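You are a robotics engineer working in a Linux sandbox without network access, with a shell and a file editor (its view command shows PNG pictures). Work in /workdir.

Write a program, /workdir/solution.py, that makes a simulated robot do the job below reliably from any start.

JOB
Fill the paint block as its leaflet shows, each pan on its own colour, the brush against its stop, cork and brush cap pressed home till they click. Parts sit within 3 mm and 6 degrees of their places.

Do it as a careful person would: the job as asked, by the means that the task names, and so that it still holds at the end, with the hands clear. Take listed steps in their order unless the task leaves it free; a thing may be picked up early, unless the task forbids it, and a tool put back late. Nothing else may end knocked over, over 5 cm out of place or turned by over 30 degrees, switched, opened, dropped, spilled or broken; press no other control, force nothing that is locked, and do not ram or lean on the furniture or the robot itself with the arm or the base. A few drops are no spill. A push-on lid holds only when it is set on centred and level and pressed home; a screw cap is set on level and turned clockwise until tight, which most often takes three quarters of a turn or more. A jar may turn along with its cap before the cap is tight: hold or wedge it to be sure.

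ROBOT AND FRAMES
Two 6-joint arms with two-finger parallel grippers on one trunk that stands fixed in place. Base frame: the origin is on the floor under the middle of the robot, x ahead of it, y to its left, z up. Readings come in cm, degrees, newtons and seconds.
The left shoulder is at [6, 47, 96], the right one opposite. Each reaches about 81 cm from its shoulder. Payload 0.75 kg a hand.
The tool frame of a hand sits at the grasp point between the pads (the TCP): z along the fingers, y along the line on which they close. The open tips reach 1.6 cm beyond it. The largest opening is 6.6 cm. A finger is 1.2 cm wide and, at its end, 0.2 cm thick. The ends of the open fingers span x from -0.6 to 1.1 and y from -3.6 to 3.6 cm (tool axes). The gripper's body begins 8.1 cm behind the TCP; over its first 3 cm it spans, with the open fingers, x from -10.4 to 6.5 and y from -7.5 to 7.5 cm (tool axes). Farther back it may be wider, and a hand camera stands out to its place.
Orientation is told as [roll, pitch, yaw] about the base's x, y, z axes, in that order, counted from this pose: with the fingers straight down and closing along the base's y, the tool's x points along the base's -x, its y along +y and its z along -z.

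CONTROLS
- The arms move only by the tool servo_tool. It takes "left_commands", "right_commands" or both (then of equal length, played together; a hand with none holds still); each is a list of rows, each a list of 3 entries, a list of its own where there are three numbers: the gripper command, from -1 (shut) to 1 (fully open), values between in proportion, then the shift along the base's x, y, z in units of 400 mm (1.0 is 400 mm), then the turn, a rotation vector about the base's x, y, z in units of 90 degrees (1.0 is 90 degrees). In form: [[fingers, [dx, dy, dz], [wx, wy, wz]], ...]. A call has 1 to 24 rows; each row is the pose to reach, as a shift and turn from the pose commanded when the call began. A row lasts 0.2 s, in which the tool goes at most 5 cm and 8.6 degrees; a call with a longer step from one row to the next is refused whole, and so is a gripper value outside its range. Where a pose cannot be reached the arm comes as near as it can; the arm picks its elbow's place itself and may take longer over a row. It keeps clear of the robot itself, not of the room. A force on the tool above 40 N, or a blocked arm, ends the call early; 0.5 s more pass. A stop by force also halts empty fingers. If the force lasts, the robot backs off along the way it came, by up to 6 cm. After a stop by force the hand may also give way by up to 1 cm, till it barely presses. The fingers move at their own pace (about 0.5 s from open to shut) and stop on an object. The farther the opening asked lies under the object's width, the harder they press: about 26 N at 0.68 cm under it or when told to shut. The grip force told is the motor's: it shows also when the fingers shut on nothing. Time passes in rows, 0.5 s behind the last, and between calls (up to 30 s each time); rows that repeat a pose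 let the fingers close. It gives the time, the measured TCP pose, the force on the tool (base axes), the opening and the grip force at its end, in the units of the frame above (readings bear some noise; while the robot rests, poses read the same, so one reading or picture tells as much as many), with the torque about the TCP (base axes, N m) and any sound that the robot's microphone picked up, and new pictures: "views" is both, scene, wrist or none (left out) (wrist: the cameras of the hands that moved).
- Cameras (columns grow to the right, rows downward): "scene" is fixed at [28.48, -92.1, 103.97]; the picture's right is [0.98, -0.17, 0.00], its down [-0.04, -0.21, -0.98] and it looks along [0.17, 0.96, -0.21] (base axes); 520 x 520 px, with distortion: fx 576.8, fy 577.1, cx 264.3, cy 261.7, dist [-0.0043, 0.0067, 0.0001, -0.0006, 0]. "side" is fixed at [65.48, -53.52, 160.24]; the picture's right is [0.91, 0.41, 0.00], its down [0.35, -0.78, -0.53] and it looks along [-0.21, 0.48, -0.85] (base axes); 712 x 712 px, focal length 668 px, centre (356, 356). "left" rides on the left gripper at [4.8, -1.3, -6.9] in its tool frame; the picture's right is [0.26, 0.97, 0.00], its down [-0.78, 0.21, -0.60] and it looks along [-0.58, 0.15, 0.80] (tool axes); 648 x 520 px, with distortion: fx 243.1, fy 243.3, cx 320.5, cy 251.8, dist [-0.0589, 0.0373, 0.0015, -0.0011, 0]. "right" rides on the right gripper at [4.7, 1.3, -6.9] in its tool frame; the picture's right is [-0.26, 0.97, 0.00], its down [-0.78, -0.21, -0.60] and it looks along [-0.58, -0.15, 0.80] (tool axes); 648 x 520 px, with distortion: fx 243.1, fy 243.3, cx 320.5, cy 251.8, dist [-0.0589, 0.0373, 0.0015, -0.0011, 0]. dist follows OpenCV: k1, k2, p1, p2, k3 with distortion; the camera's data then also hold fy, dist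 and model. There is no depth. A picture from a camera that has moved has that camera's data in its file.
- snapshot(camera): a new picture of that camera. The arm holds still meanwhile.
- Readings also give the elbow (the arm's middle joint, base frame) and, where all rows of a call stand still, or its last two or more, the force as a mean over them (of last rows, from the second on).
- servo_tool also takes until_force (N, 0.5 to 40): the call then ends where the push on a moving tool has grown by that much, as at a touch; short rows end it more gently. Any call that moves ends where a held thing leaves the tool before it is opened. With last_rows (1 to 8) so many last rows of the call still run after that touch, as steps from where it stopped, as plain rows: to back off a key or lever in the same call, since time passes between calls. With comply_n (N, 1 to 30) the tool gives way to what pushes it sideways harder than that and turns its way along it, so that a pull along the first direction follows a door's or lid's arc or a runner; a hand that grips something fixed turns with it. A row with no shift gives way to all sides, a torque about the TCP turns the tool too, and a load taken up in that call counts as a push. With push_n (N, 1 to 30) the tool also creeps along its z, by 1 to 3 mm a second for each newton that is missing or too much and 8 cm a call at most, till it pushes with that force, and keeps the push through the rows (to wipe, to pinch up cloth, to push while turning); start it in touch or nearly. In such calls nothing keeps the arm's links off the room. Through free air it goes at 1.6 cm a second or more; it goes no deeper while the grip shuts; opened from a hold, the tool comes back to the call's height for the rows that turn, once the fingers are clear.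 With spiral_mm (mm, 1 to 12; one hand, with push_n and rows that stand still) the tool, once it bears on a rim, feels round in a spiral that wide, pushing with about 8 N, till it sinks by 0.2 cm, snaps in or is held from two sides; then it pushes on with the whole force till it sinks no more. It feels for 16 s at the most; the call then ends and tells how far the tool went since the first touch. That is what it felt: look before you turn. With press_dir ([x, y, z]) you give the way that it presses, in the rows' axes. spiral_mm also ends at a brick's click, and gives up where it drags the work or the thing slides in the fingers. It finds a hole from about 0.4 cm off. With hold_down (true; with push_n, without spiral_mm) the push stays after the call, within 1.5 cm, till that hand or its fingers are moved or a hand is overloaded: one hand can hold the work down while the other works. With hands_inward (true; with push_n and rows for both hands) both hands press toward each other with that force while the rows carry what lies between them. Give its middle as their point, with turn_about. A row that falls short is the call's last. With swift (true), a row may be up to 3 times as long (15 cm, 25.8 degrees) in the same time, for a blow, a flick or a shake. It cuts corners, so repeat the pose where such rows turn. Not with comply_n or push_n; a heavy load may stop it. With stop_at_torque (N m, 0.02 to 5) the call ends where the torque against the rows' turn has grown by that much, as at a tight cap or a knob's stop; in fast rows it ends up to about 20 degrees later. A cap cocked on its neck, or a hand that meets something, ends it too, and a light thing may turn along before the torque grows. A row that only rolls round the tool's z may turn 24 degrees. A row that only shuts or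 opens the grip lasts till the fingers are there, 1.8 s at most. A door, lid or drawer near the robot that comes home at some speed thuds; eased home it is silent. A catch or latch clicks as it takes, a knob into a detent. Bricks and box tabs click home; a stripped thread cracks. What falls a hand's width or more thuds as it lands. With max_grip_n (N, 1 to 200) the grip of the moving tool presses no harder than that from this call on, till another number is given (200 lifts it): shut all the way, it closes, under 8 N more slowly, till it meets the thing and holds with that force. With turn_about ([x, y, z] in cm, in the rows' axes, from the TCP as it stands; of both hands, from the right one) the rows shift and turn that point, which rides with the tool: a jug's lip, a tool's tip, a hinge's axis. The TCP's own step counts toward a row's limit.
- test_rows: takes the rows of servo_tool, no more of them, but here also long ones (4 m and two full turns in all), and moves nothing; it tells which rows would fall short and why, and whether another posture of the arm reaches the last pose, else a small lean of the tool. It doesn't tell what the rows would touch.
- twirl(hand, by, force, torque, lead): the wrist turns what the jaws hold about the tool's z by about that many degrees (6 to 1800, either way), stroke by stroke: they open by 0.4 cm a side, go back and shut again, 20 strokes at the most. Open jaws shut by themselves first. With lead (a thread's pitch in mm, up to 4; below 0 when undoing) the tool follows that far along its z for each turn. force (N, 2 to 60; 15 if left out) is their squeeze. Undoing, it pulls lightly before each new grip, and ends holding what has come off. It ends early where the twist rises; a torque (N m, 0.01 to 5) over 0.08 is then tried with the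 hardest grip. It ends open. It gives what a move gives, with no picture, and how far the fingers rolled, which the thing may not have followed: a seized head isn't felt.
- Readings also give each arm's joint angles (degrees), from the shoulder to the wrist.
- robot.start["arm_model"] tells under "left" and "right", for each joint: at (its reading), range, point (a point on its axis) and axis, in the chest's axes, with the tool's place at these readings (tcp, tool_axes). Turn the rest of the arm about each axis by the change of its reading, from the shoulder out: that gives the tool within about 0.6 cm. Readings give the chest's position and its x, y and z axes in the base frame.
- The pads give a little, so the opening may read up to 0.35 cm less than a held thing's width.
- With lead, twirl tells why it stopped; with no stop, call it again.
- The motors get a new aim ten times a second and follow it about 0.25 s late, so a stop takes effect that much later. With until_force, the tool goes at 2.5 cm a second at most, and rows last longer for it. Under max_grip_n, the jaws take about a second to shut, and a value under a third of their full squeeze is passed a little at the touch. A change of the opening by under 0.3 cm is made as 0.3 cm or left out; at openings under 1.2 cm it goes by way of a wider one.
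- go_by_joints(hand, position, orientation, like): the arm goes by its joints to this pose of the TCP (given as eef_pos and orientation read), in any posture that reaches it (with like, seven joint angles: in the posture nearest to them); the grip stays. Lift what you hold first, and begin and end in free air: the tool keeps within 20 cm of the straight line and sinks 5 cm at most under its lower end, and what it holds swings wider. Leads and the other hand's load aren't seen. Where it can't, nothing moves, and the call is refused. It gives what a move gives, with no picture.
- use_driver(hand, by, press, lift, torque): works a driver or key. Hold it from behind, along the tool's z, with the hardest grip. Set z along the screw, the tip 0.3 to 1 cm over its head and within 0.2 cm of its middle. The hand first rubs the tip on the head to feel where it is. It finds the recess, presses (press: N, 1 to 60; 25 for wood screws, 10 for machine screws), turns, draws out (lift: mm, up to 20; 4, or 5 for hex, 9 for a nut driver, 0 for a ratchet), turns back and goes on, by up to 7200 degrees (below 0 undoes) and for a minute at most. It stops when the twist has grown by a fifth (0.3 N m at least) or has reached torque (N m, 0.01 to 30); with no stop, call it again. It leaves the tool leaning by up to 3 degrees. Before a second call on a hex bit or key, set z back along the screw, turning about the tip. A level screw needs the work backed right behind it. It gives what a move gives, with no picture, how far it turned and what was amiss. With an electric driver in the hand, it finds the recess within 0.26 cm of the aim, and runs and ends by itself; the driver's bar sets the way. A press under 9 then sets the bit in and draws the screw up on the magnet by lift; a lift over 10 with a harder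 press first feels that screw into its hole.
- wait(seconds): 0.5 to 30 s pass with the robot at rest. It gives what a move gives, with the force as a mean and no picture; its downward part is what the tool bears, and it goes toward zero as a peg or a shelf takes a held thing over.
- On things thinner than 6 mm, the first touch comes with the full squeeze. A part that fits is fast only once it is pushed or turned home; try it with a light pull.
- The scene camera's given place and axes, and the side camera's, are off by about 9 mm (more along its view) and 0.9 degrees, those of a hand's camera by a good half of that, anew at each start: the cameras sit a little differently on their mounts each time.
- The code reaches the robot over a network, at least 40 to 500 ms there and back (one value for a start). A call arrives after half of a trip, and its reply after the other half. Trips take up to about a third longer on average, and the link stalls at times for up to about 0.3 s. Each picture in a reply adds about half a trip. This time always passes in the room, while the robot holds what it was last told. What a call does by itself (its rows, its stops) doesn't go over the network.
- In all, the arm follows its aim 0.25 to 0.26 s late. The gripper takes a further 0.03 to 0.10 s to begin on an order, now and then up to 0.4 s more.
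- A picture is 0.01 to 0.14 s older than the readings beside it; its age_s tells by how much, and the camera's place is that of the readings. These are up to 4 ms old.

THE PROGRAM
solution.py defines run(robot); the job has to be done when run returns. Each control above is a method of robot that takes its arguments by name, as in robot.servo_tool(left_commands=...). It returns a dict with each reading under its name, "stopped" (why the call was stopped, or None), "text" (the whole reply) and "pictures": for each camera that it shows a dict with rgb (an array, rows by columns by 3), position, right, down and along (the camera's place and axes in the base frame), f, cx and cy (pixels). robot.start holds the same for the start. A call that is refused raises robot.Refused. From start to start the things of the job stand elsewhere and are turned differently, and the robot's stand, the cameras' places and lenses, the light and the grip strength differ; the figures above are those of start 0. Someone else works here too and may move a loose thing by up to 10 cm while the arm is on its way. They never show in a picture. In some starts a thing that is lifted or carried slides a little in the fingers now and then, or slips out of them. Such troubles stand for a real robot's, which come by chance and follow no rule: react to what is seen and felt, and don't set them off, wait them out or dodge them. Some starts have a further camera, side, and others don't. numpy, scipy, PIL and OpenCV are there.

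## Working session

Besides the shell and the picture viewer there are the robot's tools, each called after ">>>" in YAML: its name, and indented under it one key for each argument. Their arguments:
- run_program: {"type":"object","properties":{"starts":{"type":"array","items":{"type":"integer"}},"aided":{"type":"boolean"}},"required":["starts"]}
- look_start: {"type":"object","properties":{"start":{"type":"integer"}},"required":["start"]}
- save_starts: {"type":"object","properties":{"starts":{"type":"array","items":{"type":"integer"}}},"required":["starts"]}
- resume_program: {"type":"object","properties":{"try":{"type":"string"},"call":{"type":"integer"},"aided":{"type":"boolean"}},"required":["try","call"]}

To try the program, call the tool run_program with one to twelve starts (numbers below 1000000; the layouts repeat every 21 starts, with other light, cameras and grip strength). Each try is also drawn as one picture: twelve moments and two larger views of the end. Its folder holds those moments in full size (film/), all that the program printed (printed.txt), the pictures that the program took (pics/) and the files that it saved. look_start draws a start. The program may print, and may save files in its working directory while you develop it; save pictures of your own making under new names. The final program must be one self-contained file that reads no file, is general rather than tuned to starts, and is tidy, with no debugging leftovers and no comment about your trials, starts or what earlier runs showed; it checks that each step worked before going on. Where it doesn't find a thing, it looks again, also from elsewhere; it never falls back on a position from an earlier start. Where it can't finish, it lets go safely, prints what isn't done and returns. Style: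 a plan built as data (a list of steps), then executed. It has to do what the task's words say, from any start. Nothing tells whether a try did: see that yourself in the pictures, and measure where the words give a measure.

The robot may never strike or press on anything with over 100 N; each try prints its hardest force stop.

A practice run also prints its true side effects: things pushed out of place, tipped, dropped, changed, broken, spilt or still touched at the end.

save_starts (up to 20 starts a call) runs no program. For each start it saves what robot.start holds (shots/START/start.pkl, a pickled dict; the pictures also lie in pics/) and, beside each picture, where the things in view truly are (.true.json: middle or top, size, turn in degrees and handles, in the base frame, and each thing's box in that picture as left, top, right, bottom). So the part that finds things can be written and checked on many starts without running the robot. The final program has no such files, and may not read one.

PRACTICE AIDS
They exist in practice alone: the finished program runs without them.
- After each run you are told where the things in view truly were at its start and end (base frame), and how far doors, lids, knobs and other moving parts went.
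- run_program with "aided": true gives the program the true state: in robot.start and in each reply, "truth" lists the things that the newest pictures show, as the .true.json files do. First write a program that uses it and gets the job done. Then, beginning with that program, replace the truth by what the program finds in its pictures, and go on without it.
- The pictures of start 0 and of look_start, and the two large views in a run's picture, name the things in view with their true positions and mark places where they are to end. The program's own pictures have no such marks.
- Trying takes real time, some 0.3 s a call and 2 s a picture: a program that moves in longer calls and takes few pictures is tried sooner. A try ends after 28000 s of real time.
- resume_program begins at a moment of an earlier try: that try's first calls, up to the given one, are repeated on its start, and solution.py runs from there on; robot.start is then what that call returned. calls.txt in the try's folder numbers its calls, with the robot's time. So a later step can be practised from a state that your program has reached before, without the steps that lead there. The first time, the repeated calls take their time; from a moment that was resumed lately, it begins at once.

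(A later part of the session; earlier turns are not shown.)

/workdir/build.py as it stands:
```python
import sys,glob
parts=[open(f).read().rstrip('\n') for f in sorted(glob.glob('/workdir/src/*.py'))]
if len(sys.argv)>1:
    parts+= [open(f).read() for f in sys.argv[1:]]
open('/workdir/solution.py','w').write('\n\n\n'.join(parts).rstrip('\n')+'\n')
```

>>> run_program:
  starts: [0,2,6,7]
  aided: true

```text
start 0: the program ran to its end; ended at 542 s after 174 calls; force stops 0; side effects: none; picture: runs/036_start0/film.png
truly, at the start (base frame, cm): paint block middle [55.0, -7.1, 75.3], turned -98.0 degrees; yellow paint pan middle [53.0, 24.3, 74.8], turned 145.0 degrees; orange paint pan middle [52.5, 17.6, 74.8], turned -84.0 degrees; red paint pan middle [39.5, -6.5, 74.8], turned 55.0 degrees; pink paint pan middle [62.1, 12.1, 74.8], turned -113.0 degrees; purple paint pan middle [40.6, 25.5, 74.8], turned -78.0 degrees; blue paint pan middle [60.5, 17.3, 74.8], turned 82.0 degrees; green paint pan middle [55.3, 8.4, 74.8], turned -90.0 degrees; brown paint pan middle [40.7, 12.9, 74.8], turned -21.0 degrees; black paint pan middle [42.4, 19.0, 74.8], turned -140.0 degrees; teal water pot middle [50.3, -43.4, 76.1], turned 66.0 degrees; white mixing dish middle [58.3, -32.1, 74.9], turned 167.0 degrees; pocket brush middle [40.9, -18.4, 75.2], turned -4.0 degrees; cork stopper middle [39.7, -30.3, 75.1], turned -80.0 degrees; brass brush cap middle [52.0, -22.1, 74.6], turned -27.0 degrees; brush rest middle [41.1, -16.9, 74.6], turned -94.0 degrees
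truly, at the end (base frame, cm): paint block middle [45.9, 2.2, 75.3], turned -100.0 degrees; yellow paint pan middle [53.0, 24.3, 74.8], turned 145.0 degrees; orange paint pan middle [52.5, 17.6, 74.8], turned -84.0 degrees; red paint pan middle [45.9, -23.0, 74.8], turned 16.0 degrees; pink paint pan middle [62.1, 12.1, 74.8], turned -113.0 degrees; purple paint pan middle [40.6, 25.5, 74.8], turned -78.0 degrees; blue paint pan middle [60.5, 17.3, 74.8], turned 82.0 degrees; green paint pan middle [58.6, 24.5, 74.8], turned -76.0 degrees; brown paint pan middle [47.9, 20.3, 74.8], turned -9.0 degrees; black paint pan middle [42.4, 19.0, 74.8], turned -140.0 degrees; teal water pot middle [50.3, -43.4, 76.1], turned 66.0 degrees; white mixing dish middle [43.1, -4.0, 75.8], turned -159.0 degrees; pocket brush middle [39.4, 3.7, 76.2], turned 170.0 degrees; cork stopper middle [39.7, -30.3, 75.1], turned -80.0 degrees; brass brush cap middle [38.6, -1.0, 76.2], turned 171.0 degrees; iris leaf quill middle [28.2, 44.3, 75.2], turned 0.0 degrees
skew 0 cap False
skew 1 cap True
skew 2 brush False
skew 3 brush False
the paint block is filled

start 2: the program ran to its end; ended at 441 s after 157 calls; force stops 0; side effects: none; picture: runs/036_start2/film.png
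truly, at the start (base frame, cm): paint block middle [54.9, 2.8, 75.3], turned -97.0 degrees; yellow paint pan middle [64.8, 24.2, 74.8], turned -123.0 degrees; orange paint pan middle [58.7, 31.1, 74.8], turned -81.0 degrees; red paint pan middle [59.4, 16.9, 74.8], turned -11.0 degrees; pink paint pan middle [64.6, 17.5, 74.8], turned -90.0 degrees; purple paint pan middle [40.1, 30.2, 74.8], turned -93.0 degrees; blue paint pan middle [53.2, 27.2, 74.8], turned -100.0 degrees; green paint pan middle [52.2, 17.9, 74.8], turned -171.0 degrees; brown paint pan middle [39.8, 14.4, 74.8], turned -54.0 degrees; black paint pan middle [40.6, 21.2, 74.8], turned 78.0 degrees; teal water pot middle [41.2, 4.5, 76.1], turned -1.0 degrees; white mixing dish middle [54.1, -17.2, 74.9], turned -109.0 degrees; pocket brush middle [45.2, -17.3, 75.2], turned 28.0 degrees; cork stopper middle [60.9, -28.6, 75.1], turned 19.0 degrees; brass brush cap middle [43.7, -28.1, 74.6], turned -133.0 degrees; brush rest middle [44.6, -16.0, 74.6], turned -62.0 degrees
truly, at the end (base frame, cm): paint block middle [45.5, 1.3, 75.3], turned -98.0 degrees; yellow paint pan middle [64.8, 24.2, 74.8], turned -123.0 degrees; orange paint pan middle [58.7, 31.1, 74.8], turned -81.0 degrees; red paint pan middle [59.4, 16.9, 74.8], turned -11.0 degrees; pink paint pan middle [64.6, 17.5, 74.8], turned -90.0 degrees; purple paint pan middle [40.1, 30.2, 74.8], turned -93.0 degrees; blue paint pan middle [53.2, 27.2, 74.8], turned -100.0 degrees; green paint pan middle [52.2, 17.9, 74.8], turned -171.0 degrees; brown paint pan middle [39.8, 14.4, 74.8], turned -54.0 degrees; black paint pan middle [40.6, 21.2, 74.8], turned 78.0 degrees; teal water pot middle [40.3, -22.6, 76.1], turned -21.0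 degrees; white mixing dish middle [43.0, -5.0, 75.8], turned -83.0 degrees; pocket brush middle [39.0, 2.6, 76.2], turned 172.0 degrees; cork stopper middle [60.9, -28.6, 75.1], turned 19.0 degrees; brass brush cap middle [38.3, -2.2, 76.2], turned -8.0 degrees; pine needle quill middle [35.8, 54.3, 75.2], turned 0.0 degrees
skew 0 cap True
skew 1 cap True
skew 2 brush True
skew 3 brush True
the paint block is filled

start 6: the program ran to its end; ended at 466 s after 170 calls; force stops 0; side effects: none; picture: runs/036_start6/film.png
truly, at the start (base frame, cm): paint block middle [57.5, -6.6, 75.3], turned -92.0 degrees; yellow paint pan middle [50.8, 16.2, 74.8], turned -64.0 degrees; orange paint pan middle [58.6, 23.5, 74.8], turned -120.0 degrees; red paint pan middle [45.3, 15.8, 74.8], turned -175.0 degrees; pink paint pan middle [60.4, 7.5, 74.8], turned -96.0 degrees; purple paint pan middle [45.6, 25.5, 74.8], turned -51.0 degrees; blue paint pan middle [63.7, 17.2, 74.8], turned -69.0 degrees; green paint pan middle [42.7, 5.9, 74.8], turned -99.0 degrees; brown paint pan middle [37.7, 16.5, 74.8], turned -75.0 degrees; black paint pan middle [53.0, 24.6, 74.8], turned -21.0 degrees; teal water pot middle [66.2, -36.6, 76.1], turned -1.0 degrees; white mixing dish middle [40.7, -10.6, 74.9], turned 5.0 degrees; pocket brush middle [41.1, -23.1, 75.2], turned 9.0 degrees; cork stopper middle [53.8, -24.4, 75.1], turned 29.0 degrees; brass brush cap middle [46.1, -33.2, 74.6], turned -140.0 degrees; brush rest middle [40.9, -21.7, 74.6], turned -81.0 degrees
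truly, at the end (base frame, cm): paint block middle [45.9, 1.5, 75.3], turned -93.0 degrees; yellow paint pan middle [50.8, 16.2, 74.8], turned -64.0 degrees; orange paint pan middle [58.6, 23.5, 74.8], turned -120.0 degrees; red paint pan middle [45.3, 15.8, 74.8], turned -175.0 degrees; pink paint pan middle [60.4, 7.5, 74.8], turned -96.0 degrees; purple paint pan middle [45.6, 25.5, 74.8], turned -51.0 degrees; blue paint pan middle [63.7, 17.2, 74.8], turned -69.0 degrees; green paint pan middle [41.8, 19.8, 74.8], turned -87.0 degrees; brown paint pan middle [37.7, 16.5, 74.8], turned -75.0 degrees; black paint pan middle [53.0, 24.6, 74.8], turned -21.0 degrees; teal water pot middle [66.2, -36.6, 76.1], turned -1.0 degrees; white mixing dish middle [44.0, -5.0, 75.8], turned 16.0 degrees; pocket brush middle [39.3, 2.1, 76.2], turned 177.0 degrees; cork stopper middle [53.8, -24.4, 75.1], turned 29.0 degrees; brass brush cap middle [39.0, -2.7, 76.2], turned 177.0 degrees; iris leaf quill middle [28.2, 44.4, 75.2], turned 0.0 degrees
skew 0 cap True
skew 1 cap True
skew 2 brush True
skew 3 brush True
the paint block is filled

start 7: the program ran to its end; ended at 472 s after 185 calls; force stops 0; side effects: none; picture: runs/036_start7/film.png
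truly, at the start (base frame, cm): paint block middle [58.7, -8.3, 75.3], turned -88.0 degrees; yellow paint pan middle [54.1, 14.6, 74.8], turned 52.0 degrees; orange paint pan middle [64.6, 18.4, 74.8], turned -153.0 degrees; red paint pan middle [38.7, 7.5, 74.8], turned -99.0 degrees; pink paint pan middle [58.3, 7.7, 74.8], turned -97.0 degrees; purple paint pan middle [42.4, 25.3, 74.8], turned -36.0 degrees; blue paint pan middle [65.3, 12.3, 74.8], turned -145.0 degrees; green paint pan middle [49.3, 5.8, 74.8], turned 170.0 degrees; brown paint pan middle [41.3, 15.2, 74.8], turned 133.0 degrees; black paint pan middle [46.7, 17.2, 74.8], turned -108.0 degrees; teal water pot middle [45.3, -16.0, 76.1], turned -71.0 degrees; white mixing dish middle [42.2, -4.2, 74.9], turned 63.0 degrees; pocket brush middle [41.1, -26.3, 75.2], turned 16.0 degrees; cork stopper middle [53.8, -42.1, 75.1], turned 69.0 degrees; brass brush cap middle [52.4, -29.2, 74.6], turned -10.0 degrees; brush rest middle [40.7, -24.9, 74.6], turned -74.0 degrees
truly, at the end (base frame, cm): paint block middle [45.6, 1.5, 75.3], turned -90.0 degrees; yellow paint pan middle [54.1, 14.6, 74.8], turned 52.0 degrees; orange paint pan middle [64.6, 18.4, 74.8], turned -153.0 degrees; red paint pan middle [39.8, 20.3, 74.8], turned -85.0 degrees; pink paint pan middle [52.5, 19.7, 74.8], turned -91.0 degrees; purple paint pan middle [42.4, 25.3, 74.8], turned -36.0 degrees; blue paint pan middle [65.3, 12.3, 74.8], turned -145.0 degrees; green paint pan middle [57.6, 18.9, 74.8], turned 163.0 degrees; brown paint pan middle [41.3, 15.2, 74.8], turned 133.0 degrees; black paint pan middle [46.7, 17.2, 74.8], turned -108.0 degrees; teal water pot middle [45.3, -16.0, 76.1], turned -71.0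 degrees; white mixing dish middle [43.9, -5.0, 75.8], turned 70.0 degrees; pocket brush middle [38.9, 1.8, 76.2], turned 0.0 degrees; cork stopper middle [53.8, -42.1, 75.1], turned 69.0 degrees; brass brush cap middle [38.9, -3.0, 76.2], turned 0.0 degrees; iris leaf quill middle [28.2, 44.3, 75.2], turned 0.0 degrees
skew 0 cap True
skew 1 cap True
skew 2 brush True
skew 3 brush True
the paint block is filled
```

```bash
cd /workdir && cat dev_log.py; cut -c1-220 runs/036_start0/dev.txt | tail -n 150
```

```text
# development wrapper: logs and saves data
import pickle,time,sys
np.set_printoptions(precision=2,suppress=True,linewidth=200)
def dg(x): return np.r_[x[:3],np.degrees(x[3:])]
LOGF=open('dev.txt','w');KEEP=[];NC=[0]
def log(*a): print(f'[{NC[0]}]',*a,file=LOGF,flush=True)
def _wrap(owner,name,after):
    f=getattr(owner,name) if not isinstance(owner,dict) else owner[name]
    def g(*a,**k):
        r=f(*a,**k);after(r,*a,**k);return r
    if isinstance(owner,dict):owner[name]=g
    else:setattr(owner,name,g)
G=globals()
def _note(r,arm,reply,aim):
    if getattr(_note,'last',None) is not reply:NC[0]+=1
    _note.last=reply
    ls=[l for l in reply['text'].split('\n') if not l.startswith(('t:','left_','right_','chest','right joints','left joints','truth')) and l.strip()]
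    ls=[l for l in ls if not l.startswith('stops so far')]
    if ls or reply['stopped']:log('   note',ls,reply['stopped'])
_wrap(Arm,'note',_note)
def _keep(tag,view,**kw):
    KEEP.append(dict(tag=tag,n=NC[0],pic=dict(rgb=view.rgb.astype(np.uint8),f=view.focal[0],fy=view.focal[1],cx=view.centre[0],cy=view.centre[1],dist=view.dist,right=view.pose[:3,0],down=view.pose[:3,1],along=view.pose[:3,2],position=view.pose[:3,3]),hidden=np.packbits(view.hidden),cloth=getattr(view,'cloth',None),tool=view.tool,**kw))
_wrap(G,'fit_seated',lambda r,v,n,p:(log('   seated?',n,f'{r.share:.2f} {r.merit:.2f}',dg(gap(p,r.world))),_keep('seated',v,name=n,pose=p,fit=r.world)))
_wrap(G,'fit_block',lambda r,v,b,*a,**k:log('   block',v.arm.side,f'{r.share:.2f}/{r.loose_share:.2f}',r.sought,dg(gap(b,v.pose@r.pose))) if a else None)
def _mouth(r,view,pose):
    face=colour_at(view,carry(pose,0.25*ring(8)[:,[2,0,1]]-2.1*AHEAD));side=colour_at(view,carry(pose,strip(-1.5,1.5)))
    log('   mouth',r,face,side,pose[:3,3],np.degrees(heading(pose[:3,0])));_keep('mouth',view,pose=pose,result=r)
_wrap(G,'shows_mouth',_mouth)
_fp=fit_part
def fit_part(view,name,pose,*a,**k):
    r=_fp(view,name,pose,*a,**k);c=sys._getframe(1).f_code.co_name
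    if c in('feel','face_bristles','cap_on_bristles'):
        d=gap(pose,r.world);log('  ',c,name,f'{r.share:.2f}',dg(np.r_[pose[:3,:3].T@d[:3],pose[:3,:3].T@d[3:]]))
        if r.share<.7 or name in RODS:_keep(c,view,name=name,pose=pose,fit=r.world)
    return r
_fl=fit_lying
def fit_lying(view,name,pose,sweep):
    r=_fl(view,name,pose,sweep)
    if sys._getframe(1).f_code.co_name=='sight':
        log('   sight',name,f'{r.share:.2f} {r.merit:.2f}',r.world[:3,3],dg(gap(pose,r.world)))
        if r.merit<.45:_keep('sight',view,name=name,pose=pose,fit=r.world)
    return r
_pk=Hands.pick
def _pick(s,arm,name,pose,hold,*a):
    log('pick',name,arm.side,'at',pose[:3,3],'lean',round(np.degrees(tilt(hold@frame(FINGERS_DOWN)))),'swerve',round(np.degrees(wrap(heading(pose[:3,0])-arm.bearing(pose[:3,3])))))
    r=_pk(s,arm,name,pose,hold,*a);a and log("   tight hold",carry(hold,TIP),"span",span(name,hold));log('   picked',r,arm.reading('grip_width'),dg(gap(inv(hold),arm.held)) if r else '');return r
Hands.pick=_pick
_wrap(Hands,'put_down',lambda r,s,arm,spot:log('   put down'))
_wrap(Scene,'lose',lambda r,s,n:log('   LOST',n))
_wrap(Scene,'recognise',lambda r,s,v:(log('   recognise; still lost',list(s.lost)),[_keep('search',x,lost=list(s.lost)) for x in v]))
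_wrap(Scene,'find_block',lambda r,s,a:log('   FOUND BLOCK',s.survey.place))
_wrap(Dragging,'best_route',lambda r,s:log('route',(r[0]*[1,1,57.3]).round(1).tolist(),r[1]))
_wrap(Dragging,'best_stroke',lambda r,s,g:log('stroke',r[0].side,r[1][:3,3],'lean',round(np.degrees(tilt(r[1]@frame(FINGERS_DOWN)))),r[2].round(1),r[3]*[1,1,57.3]))
_gd=Job.guide
def _guide(s,arm,seat,moves,*a,**k):
    out=[]
    for m in moves:
        _gd(s,arm,seat,[m],*a,**k);out.append(f"{(inv(seat)@arm.pose@arm.held)[:3,3]} F{np.round(arm.reading('contact_force')).astype(int)}")
    log('   guide swerve',round(np.degrees(wrap(heading(seat[:3,0])-arm.bearing(seat[:3,3])))),' | '.join(out))
Job.guide=_guide
_wrap(G,'press',lambda r,f,*a:log('   press',[(a.side,v.round(0),carry(a.pose,TIP),a.reading('contact_force')) for a,v in f.items()]))
_wrap(Survey,'update',lambda r,s,v,f,*a:log('   update refused',s.place*[1,1,57.3]) if not r else None)
_wrap(Job,'face_bristles',lambda r,s,arm,home:log('   faced tip',r,'mouth',carry(inv(home)@arm.pose@arm.held,CAP_MOUTH)))
_wrap(Job,'cap_on_bristles',lambda r,s,arm:log('   cap on bristles: way',r[1]))
_wrap(Job,'inspect',lambda r,s,arm,n:log('   inspect',n,dg(gap(np.eye(4),r))))
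MOVES=[]
_fo=Arm.follow
def _follow(arm,path,*a,**k):
    rec=dict(n=NC[0],side=arm.side,by=[sys._getframe(i).f_code.co_name for i in(1,2,3)],q0=arm.joints,aim0=arm.aim,sag=arm.drift.copy(),path=np.array(path),part=arm.part)
    _fo(arm,path,*a,**k);rec.update(q=arm.joints,aim=arm.aim,F=arm.reading('contact_force'),t=arm.reply['t']);MOVES.append(rec)
Arm.follow=_follow
_at=attempt
def attempt(title,action,*a):
    log('==',title,'t',round(time.process_time()))
    def act(*a):
        if a:attempt.job=a[0]
        try:action(*a)
        except Exception as e:
            import traceback;log('TROUBLE',e,[f.name for f in traceback.extract_tb(e.__traceback__)]);isinstance(e,Trouble) or (log(traceback.format_exc()),print('BUG',repr(e)));raise
    r=_at(title,act,*a)
    if title=='look over the table' and r:
        j=a[0];log('block',j.survey.place*[1,1,57.3],'front',j.bench.front,{n:p[:2,3].round(1).tolist() for n,p in j.loose.items()},list(j.lost))
        pickle.dump((j.survey.place,j.loose,j.bench.__dict__,[x.errors for x in j.arms],j.left.robot.start),open('state.pkl','wb'))
    return r
_run=run
def run(robot):
    try:_run(robot)
    finally:
        j=attempt.job;log('end block',j.survey.place*[1,1,57.3] if j.survey else None);pickle.dump(KEEP,open('keep.pkl','wb'));pickle.dump(MOVES,open('moves.pkl','wb'))
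_fr=fit_resting
def fit_resting(views,name,point):
    r=_fr(views,name,point)
    if r[0]>.35 or sys._getframe(1).f_code.co_name=='fallen':log('   resting',sys._getframe(2).f_code.co_name,len(views),name,f'{r[0]:.2f}',middle(name,r[1]),'tilt',round(np.degrees(tilt(r[1]))),'top',round(np.degrees(heading(r[1][:3,2]))))
    if sys._getframe(2).f_code.co_name=='find_fallen' and len(views)==2 and hasattr(views[0],'block'):[_keep('resting',v,name=name,rest=r[1],merit=r[0]) for v in views]
    return r
_tu=Hands.turn_up
def _turn_up(s,name,pose):
    log('turn_up',name);_tu(s,name,pose);log('   turned',name,middle(name,s.lost[name]),'tilt',round(np.degrees(tilt(s.lost[name]))),'top',round(np.degrees(heading(s.lost[name][:3,2]))))
Hands.turn_up=_turn_up
[54] stroke right [-0.19 -1.41  1.21] lean 30 6.1 [ 46.     2.   -99.75]
[55]    block right 0.95/0.98 355 [-0.05 -0.01 -0.12  0.01  0.18  0.  ]
[60]    press [('right', array([0., 0., 0.]), array([45.97,  2.38, 75.43]), [0.8, 1.7, 2.1])]
[62]    block right 0.97/0.98 368 [-0.2  -0.    0.03 -0.01 -0.06  0.12]
[62] route [[46.6, 1.5, -100.2], [46.6, 1.5, -100.2], [46.0, 2.0, -99.7]] []
[62] == seat the dish t 26
[62] pick dish right at [ 58.77 -32.93  73.93] lean 9 swerve 0
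[63]    block right 0.00/0.00 0 [-0.81  1.16  0.    0.    0.    0.  ]
[63]    sight dish 0.98 0.94 [ 58.75 -32.77  73.91] [-0.03  0.16 -0.02  0.39  0.48  0.  ]
[66]    picked True 4.62 [0.   0.   0.01 0.14 0.01 0.14]
[67]    block right 0.96/0.97 213 [ 0.01 -0.01 -0.03  0.03 -0.28  0.01]
[67]    feel dish 0.91 [ 0.01  0.01 -0.04  0.24 -0.37 -0.  ]
[68]    guide swerve 0 [-0.45  0.07  0.92] F[-5 -3  1]
[70]    guide swerve 0 [ 0.04 -0.04  0.2 ] F[-4 -4  1] | [-0.06 -0.03  0.01] F[ 4  5 -2]
[72]    block right 0.96/0.97 265 [-0.02 -0.02  0.   -0.04 -0.22 -0.08]
[72]    seated? dish 1.00 1.00 [-0.   -0.07  0.   -0.   -0.49  0.  ]
[72]    inspect dish [0.07 0.01 0.   0.48 0.09 0.  ]
[72] == drop 0 t 26
[72] pick cap right at [ 52.48 -22.8   74.66] lean 0 swerve 103
[73]    block right 0.82/0.89 159 [ 0.01 -0.07  0.03  0.05 -0.26 -0.2 ]
[73]    LOST cap
[73]    recognise; still lost ['cap']
[73]    CAP lost TRUE [{'name': 'brass brush cap', 'centre': [55.5, -15.6, 74.7], 'size': [1.3, 1.3, 4.2], 'yaw': -38.0, 'tilt': 90, 'foot_top_z': [73.7, 75.6]}]
[73]    CAP lost TRUE [{'name': 'brass brush cap', 'centre': [55.5, -15.6, 74.7], 'size': [1.3, 1.3, 4.2], 'yaw': -38.0, 'tilt': 90, 'foot_top_z': [73.7, 75.6]}]
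[73]    tight hold [ 0.    0.   -0.35] span 1.3
[73]    picked False 3.39 
[73]    free_rod None
[73] == drop 1 t 27
[75]    resting recognise 2 cap 0.20 [ 54.97 -17.2   74.  ] tilt 0 top 0
[75]    recognise; still lost []
[75]    CAP [ 56.09 -16.31  74.65] yaw 50 pitch 1 in block [15.74 12.49 -0.95] TRUE [{'name': 'brass brush cap', 'centre': [55.5, -15.6, 74.7], 'size': [1.3, 1.3, 4.2], 'yaw': -38.0, 'tilt': 90, 'foot_top_z': [73.7, 75.6
[75] pick cap right at [ 56.09 -16.31  74.65] lean 0 swerve -21
[77]    block right 0.88/0.88 113 [-0.08  0.08 -0.08  0.11 -0.1   0.16]
[77]    sight cap 0.97 0.95 [ 56.06 -16.28  74.63] [-0.03  0.02 -0.01  1.22 -1.    1.46]
[77]    CAP [ 56.06 -16.28  74.63] yaw 52 pitch 0 in block [15.75 12.44 -0.97] TRUE [{'name': 'brass brush cap', 'centre': [55.5, -15.6, 74.7], 'size': [1.3, 1.3, 4.2], 'yaw': -38.0, 'tilt': 90, 'foot_top_z': [73.7, 75.6
[80]    tight hold [ 0.    0.   -0.35] span 1.3
[80]    picked True 1.19 [ 0.04  0.   -0.15  0.14  0.21  0.08]
[83]    block right 1.00/1.00 31 [-0.18  0.04 -0.18  0.07  1.68  0.14]
[83]    feel cap 1.00 [-0.45 -0.01 -0.1   0.    0.06 -0.31]
[85]    press [('right', array([0., 0., 0.]), array([ 55.95, -16.38,  74.38]), [0.1, -1.2, -1.8])]
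[87]    block right 0.97/1.00 37 [-0.11  0.01  0.04  0.23  0.66  0.14]
[87]    sight cap 1.00 0.97 [ 55.84 -16.77  74.65] [-0.01  0.01 -0.12  1.02 -0.02  0.16]
[87]    CAP [ 55.84 -16.77  74.65] yaw 76 pitch -1 in block [16.27 12.31 -0.95] TRUE [{'name': 'brass brush cap', 'centre': [55.2, -16.1, 74.6], 'size': [1.3, 1.3, 4.2], 'yaw': -13.0, 'tilt': 90, 'foot_top_z': [73.8, 75.
[87]    put down
[87]    free_rod None
[87] == drop 2 t 28
[87] pick brush right at [ 41.51 -18.94  75.07] lean 15 swerve -132
[89]    block right 0.88/0.91 222 [ 0.12  0.24 -0.11  0.25 -0.19 -0.22]
[89]    sight brush 0.75 0.72 [ 41.51 -18.8   75.11] [ 0.    0.14  0.05  0.7  -0.03 -0.42]
[89]    CAP [ 55.84 -16.77  74.65] yaw 76 pitch -1 in block [16.24 12.29 -0.95] TRUE [{'name': 'brass brush cap', 'centre': [55.2, -16.1, 74.6], 'size': [1.3, 1.3, 4.2], 'yaw': -13.0, 'tilt': 90, 'foot_top_z': [73.8, 75.
[92]    picked True 1.15 [ 0.11  0.   -0.02 -0.09  0.3   0.19]
[93]    block right 0.00/0.00 0 [-0.8   1.16 -0.   -0.    0.    0.  ]
[93]    feel brush 0.67 [ 0.05  0.01  0.15 -0.    0.27 -0.27]
[95]    press [('right', array([0., 0., 0.]), array([ 57.1 , -28.  ,  74.19]), [0.4, 1.0, 0.5])]
[97]    block right 0.00/0.00 0 [-0.8   1.16  0.    0.    0.    0.  ]
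[97]    sight brush 0.81 0.77 [ 56.31 -28.27  74.64] [-0.07  0.   -0.06 -0.18  0.68  0.  ]
[97]    CAP [ 55.84 -16.77  74.65] yaw 76 pitch -1 in block [16.24 12.29 -0.95] TRUE [{'name': 'brass brush cap', 'centre': [55.2, -16.1, 74.6], 'size': [1.3, 1.3, 4.2], 'yaw': -13.0, 'tilt': 90, 'foot_top_z': [73.8, 75.
[97]    put down
[97] pick brush right at [ 56.31 -28.27  74.64] lean 0 swerve 160
[99]    block right 0.90/0.90 61 [-0.01 -0.02  0.03  0.16 -0.31  0.06]
[99]    sight brush 0.76 0.70 [ 56.45 -28.25  74.65] [ 0.13  0.02  0.01  0.29 -0.78  0.07]
[99]    CAP [ 55.84 -16.77  74.65] yaw 76 pitch -1 in block [16.29 12.31 -0.95] TRUE [{'name': 'brass brush cap', 'centre': [55.2, -16.1, 74.6], 'size': [1.3, 1.3, 4.2], 'yaw': -13.0, 'tilt': 90, 'foot_top_z': [73.8, 75.
[102]    tight hold [ 0.    0.   -0.35] span 1.3
[102]    picked True 1.15 [ 0.09  0.   -0.05  0.03  0.28 -0.17]
[106]    block right 0.86/0.94 108 [-0.22  0.13 -0.03  0.08  0.15  0.47]
[106]    feel brush 0.63 [-0.02  0.03 -0.04 -0.    4.37 -1.22]
[108]    press [('right', array([0., 0., 0.]), array([ 56.35, -28.2 ,  74.72]), [0.1, 0.2, -0.7])]
[110]    block right 0.91/0.96 167 [ 0.18 -0.17  0.13  0.01 -0.14 -0.37]
[110]    sight brush 0.73 0.13 [ 56.57 -28.47  74.67] [  0.08  -0.2   -0.4  -15.23  -1.41   0.37]
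[110]    LOST brush
[110]    recognise; still lost ['brush']
[110]    CAP [ 55.84 -16.77  74.65] yaw 76 pitch -1 in block [16.29 12.35 -0.95] TRUE [{'name': 'brass brush cap', 'centre': [55.2, -16.1, 74.6], 'size': [1.3, 1.3, 4.2], 'yaw': -13.0, 'tilt': 90, 'foot_top_z': [73.8, 75
[110]    CAP [ 55.84 -16.77  74.65] yaw 76 pitch -1 in block [16.29 12.35 -0.95] TRUE [{'name': 'brass brush cap', 'centre': [55.2, -16.1, 74.6], 'size': [1.3, 1.3, 4.2], 'yaw': -13.0, 'tilt': 90, 'foot_top_z': [73.8, 75
[110]    put down
[110]    free_rod None
[110] == drop 3 t 31
[113]    recognise; still lost []
[113]    CAP [ 55.84 -16.77  74.65] yaw 76 pitch -1 in block [16.29 12.35 -0.95] TRUE [{'name': 'brass brush cap', 'centre': [55.2, -16.1, 74.6], 'size': [1.3, 1.3, 4.2], 'yaw': -13.0, 'tilt': 90, 'foot_top_z': [73.8, 75
[113] pick brush right at [ 56.68 -28.39  74.66] lean 0 swerve -140
[115]    block right 0.00/0.00 0 [-0.81  1.16  0.    0.   -0.   -0.  ]
[115]    sight brush 0.73 0.64 [ 56.8  -28.35  74.67] [ 0.11  0.04  0.01  0.05 -0.14 -0.24]
[115]    CAP [ 55.84 -16.77  74.65] yaw 76 pitch -1 in block [16.29 12.35 -0.95] TRUE [{'name': 'brass brush cap', 'centre': [55.2, -16.1, 74.6], 'size': [1.3, 1.3, 4.2], 'yaw': -13.0, 'tilt': 90, 'foot_top_z': [73.8, 75
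[118]    tight hold [ 0.    0.   -0.35] span 1.3
[118]    picked True 1.15 [-0.04  0.    0.01  0.03  0.02 -0.13]
[119]    block right 0.86/0.94 127 [ 0.04 -0.05  0.01  0.04 -0.02 -0.06]
[119]    feel brush 0.73 [-0.05  0.03  0.03 -0.    3.13 -0.17]
[121]    press [('right', array([0., 0., 0.]), array([ 56.4 , -28.58,  74.38]), [-1.5, 0.6, -0.7])]
[123]    block right 0.87/0.94 161 [ 0.1  -0.2   0.08 -0.11 -0.07 -0.19]
[123]    sight brush 0.77 0.14 [ 56.46 -28.67  74.66] [  0.01   0.02  -0.06 -14.38  -3.27   0.11]
[123]    LOST brush
[123]    recognise; still lost ['brush']
[123]    CAP [ 55.84 -16.77  74.65] yaw 76 pitch -1 in block [16.2  12.34 -0.95] TRUE [{'name': 'brass brush cap', 'centre': [55.2, -16.1, 74.6], 'size': [1.3, 1.3, 4.2], 'yaw': -13.0, 'tilt': 90, 'foot_top_z': [73.8, 75
[123]    CAP [ 55.84 -16.77  74.65] yaw 76 pitch -1 in block [16.2  12.34 -0.95] TRUE [{'name': 'brass brush cap', 'centre': [55.2, -16.1, 74.6], 'size': [1.3, 1.3, 4.2], 'yaw': -13.0, 'tilt': 90, 'foot_top_z': [73.8, 75
[123]    put down
[123]    free_rod None
[123] == lay the brush against its stop t 34
[126]    recognise; still lost []
[126]    CAP [ 55.84 -16.77  74.65] yaw 76 pitch -1 in block [16.2  12.34 -0.95] TRUE [{'name': 'brass brush cap', 'centre': [55.2, -16.1, 74.6], 'size': [1.3, 1.3, 4.2], 'yaw': -13.0, 'tilt': 90, 'foot_top_z': [73.8, 75
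[126] pick brush right at [ 56.39 -28.7   74.67] lean 15 swerve -180
[127]    block right 0.00/0.00 0 [-0.81  1.16 -0.    0.   -0.    0.  ]
[127]    sight brush 0.77 0.74 [ 56.43 -28.64  74.65] [ 0.05  0.07 -0.01 -0.05  0.15 -0.3 ]
[127]    CAP [ 55.84 -16.77  74.65] yaw 76 pitch -1 in block [16.2  12.34 -0.95] TRUE [{'name': 'brass brush cap', 'centre': [55.2, -16.1, 74.6], 'size': [1.3, 1.3, 4.2], 'yaw': -13.0, 'tilt': 90, 'foot_top_z': [73.8, 75
[130]    picked True 1.15 [ 0.07  0.    0.02 -0.09 -0.06 -0.06]
[131]    block right 0.91/0.95 196 [ 0.02  0.14 -0.    0.07 -0.13 -0.03]
[131]    feel brush 0.81 [-0.16 -0.05 -0.17  0.    1.87  0.66]
[135]    guide swerve -156 [0.48 0.12 0.37] F[-3 -4  3] | [-0.22  0.06  0.14] F[-7 -8  2] | [-0.29  0.05  0.01] F[-6 -8  4]
[136]    press [('right', array([0., 0., 0.]), array([40.41,  3.83, 76.26]), [1.9, 0.9, 1.1])]
[138]    block right 0.93/0.97 241 [ 0.08  0.1   0.05  0.03 -0.14 -0.46]
[138]    seated? brush 0.88 0.81 [-0.11  0.13  0.1   0.07 -0.01  0.87]
[138]    inspect brush [-0.11 -0.13  0.1   0.    0.07  0.87]
[138] == lead the cap over the bristles t 36
[139]    block right 0.84/0.94 106 [ 0.05 -0.19  0.04  0.03 -0.13 -0.55]
[139]    sight cap 1.00 0.93 [ 55.82 -16.79  74.66] [-0.03 -0.02  0.   -0.8   0.2  -0.89]
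[139]    CAP [ 55.82 -16.79  74.66] yaw 75 pitch 0 in block [16.13 12.51 -0.94] TRUE [{'name': 'brass brush cap', 'centre': [55.2, -16.1, 74.6], 'size': [1.3, 1.3, 4.2], 'yaw': -13.0, 'tilt': 90, 'foot_top_z': [73.8, 75.
[139]    mouth True [16.41  4.53  0.11] [216.56 168.56  82.5 ] [ 55.82 -16.79  74.66] 75.43139934528604
[139] pick cap right at [ 55.82 -16.79  74.66] lean 5 swerve 44
[140]    block right 0.95/0.98 42 [-0.22  0.2  -0.18 -0.15 -0.25  0.5 ]
[140]    sight cap 1.00 0.97 [ 55.83 -16.73  74.63] [ 0.01  0.06 -0.03 -1.29  0.33  0.36]
[140]    CAP [ 55.83 -16.73  74.63] yaw 76 pitch 1 in block [16.07 12.51 -0.97] TRUE [{'name': 'brass brush cap', 'centre': [55.2, -16.1, 74.6], 'size': [1.3, 1.3, 4.2], 'yaw': -13.0, 'tilt': 90, 'foot_top_z': [73.8, 75.
[143]    picked True 1.23 [-0.07  0.   -0.34  0.13  0.11  0.01]
[145]    block right 0.87/0.96 178 [-0.05  0.05  0.02  0.21 -0.05  0.59]
[145]    feel cap 1.00 [ 0.04 -0.02 -0.16 -0.    0.64  0.53]
[146]    face_bristles brush 0.98 [-0.12 -0.05  0.01  0.   -0.04  0.12]
[146]    feel cap 1.00 [-0.01  0.01  0.01  0.    0.63 -0.32]
[147]    face_bristles brush 0.95 [-0.17 -0.06  0.02  0.   -0.06  0.05]
[147]    feel cap 1.00 [-0.01  0.01  0.03 -0.    0.46  0.08]
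[147]    faced tip [ 1.33 -0.06  0.03] mouth [ 2.04 -0.01  0.14]
[150]    guide swerve -154 [ 2.9  -0.07  0.05] F[-3 -4  1] | [ 2.88 -0.01  0.58] F[ 1  1 -3] | [ 1.86 -0.05  0.71] F[-4 -5  0]
[151]    guide swerve -154 [ 1.68  0.02 -0.  ] F[-3 -4  1]
[153] == press the cap home t 36
[154]    block right 0.88/0.95 170 [-0.01  0.01  0.01  0.15 -0.06 -0.  ]
[154]    cap_on_bristles cap 0.85 [ 0.41  0.08 -0.03  0.    0.35 -0.22]
[154]    cap on bristles: way 1.6111272434818344
[161]    press [('right', array([ 0.,  0., -4.]), array([38.92, -4.21, 75.71]), [-4.3, -4.7, 2.0]), ('left', array([ -0.,  -0., -15.]), array([41.69, 11.06, 75.92]), [1.8, -2.6, 13.6])]
[162]    press [('right', array([ 1.,  3., -4.]), array([38.81, -3.47, 75.87]), [-0.4, -1.8, 0.7]), ('left', array([ -1.,  -3., -15.]), array([41.67, 11.1 , 75.91]), [5.4, -1.0, 10.5])]
[163]    press [('right', array([ 2.,  6., -4.]), array([38.98, -3.33, 75.87]), [-2.0, -7.3, 0.2]), ('left', array([ -1.,  -6., -15.]), array([41.68, 11.16, 75.9 ]), [3.5, 8.4, 16.3])]
[164]    note ['heard: snap'] None
[164]    note ['heard: snap'] None
[164]    press [('right', array([ 3.,  9., -4.]), array([39.01, -3.16, 75.86]), [-2.4, -11.2, 0.5]), ('left', array([ -2.,  -9., -15.]), array([41.52, 10.97, 75.9 ]), [5.4, 9.1, 11.3])]
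[165]    press [('right', array([-0., -0., -2.]), array([39.05, -3.18, 75.87]), [-1.5, -1.8, 0.3]), ('left', array([ -0.,  -0., -10.]), array([41.45, 10.79, 75.92]), [3.0, -3.9, 8.6])]
[168]    press [('left', array([0., 0., 0.]), array([41.46, 10.73, 75.92]), [0.7, -0.3, -0.4])]
[169] == see that the capped brush lies against its stop t 37
[172]    block right 0.95/0.99 271 [-0.02  0.11  0.01  0.01 -0.12  0.07]
[172]    seated? capped brush 0.77 0.72 [ 0.04  0.09 -0.01  1.57 -0.3   0.69]
[172]    inspect capped brush [-0.1   0.02 -0.01 -0.    1.6   0.69]
[172] == check the filled block t 37
[173]    block right 0.97/1.00 408 [ 0.02 -0.03  0.   -0.01 -0.05  0.02]
[173]    seated? dish 0.96 0.95 [-0.   -0.05 -0.05 -0.38 -0.67 -0.  ]
[173] == withdraw t 37
[174] end block [  46.66    1.62 -100.65]
```

```bash
cd /workdir && cp -r src src_v6 && python build.py dev_log.py && awk 'length>120' src/*.py; cat judge.py
```

```text
import numpy as np,sys
# block x y yaw | yellow orange red pink purple blue green brown black pot dish brush cork cap (x y)
H=[(-7.2,5.6),(-2.8,5.6),(1.6,5.6),(-7.2,1.2),(-2.8,1.2),(1.6,1.2),(-7.2,-3.2),(-2.8,-3.2),(1.6,-3.2),(6.6,5),(6.6,-1.6),(-.3,-6.7),(6.6,5),(4.5,-6.7)]
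H=np.array(H)@[1,1j]
for l in sys.stdin:
    v=np.array(l.split(),float)
    if not len(v):continue
    P=v[4:].reshape(-1,2)@[1,1j];b=v[1]+1j*v[2]
    a=min(np.radians(v[3]+np.arange(-.5,.51,.05)),key=lambda a:(abs((P-b)*np.exp(-1j*a)-H)**2).sum())
    d=(P-b)*np.exp(-1j*a)-H
    print(int(v[0]),'worst %.2f'%abs(d).max(),'brush',np.round(d[11],2),'cap',np.round(d[13],2),'brush-cap %.2f'%abs(P[11]-P[13]))
```

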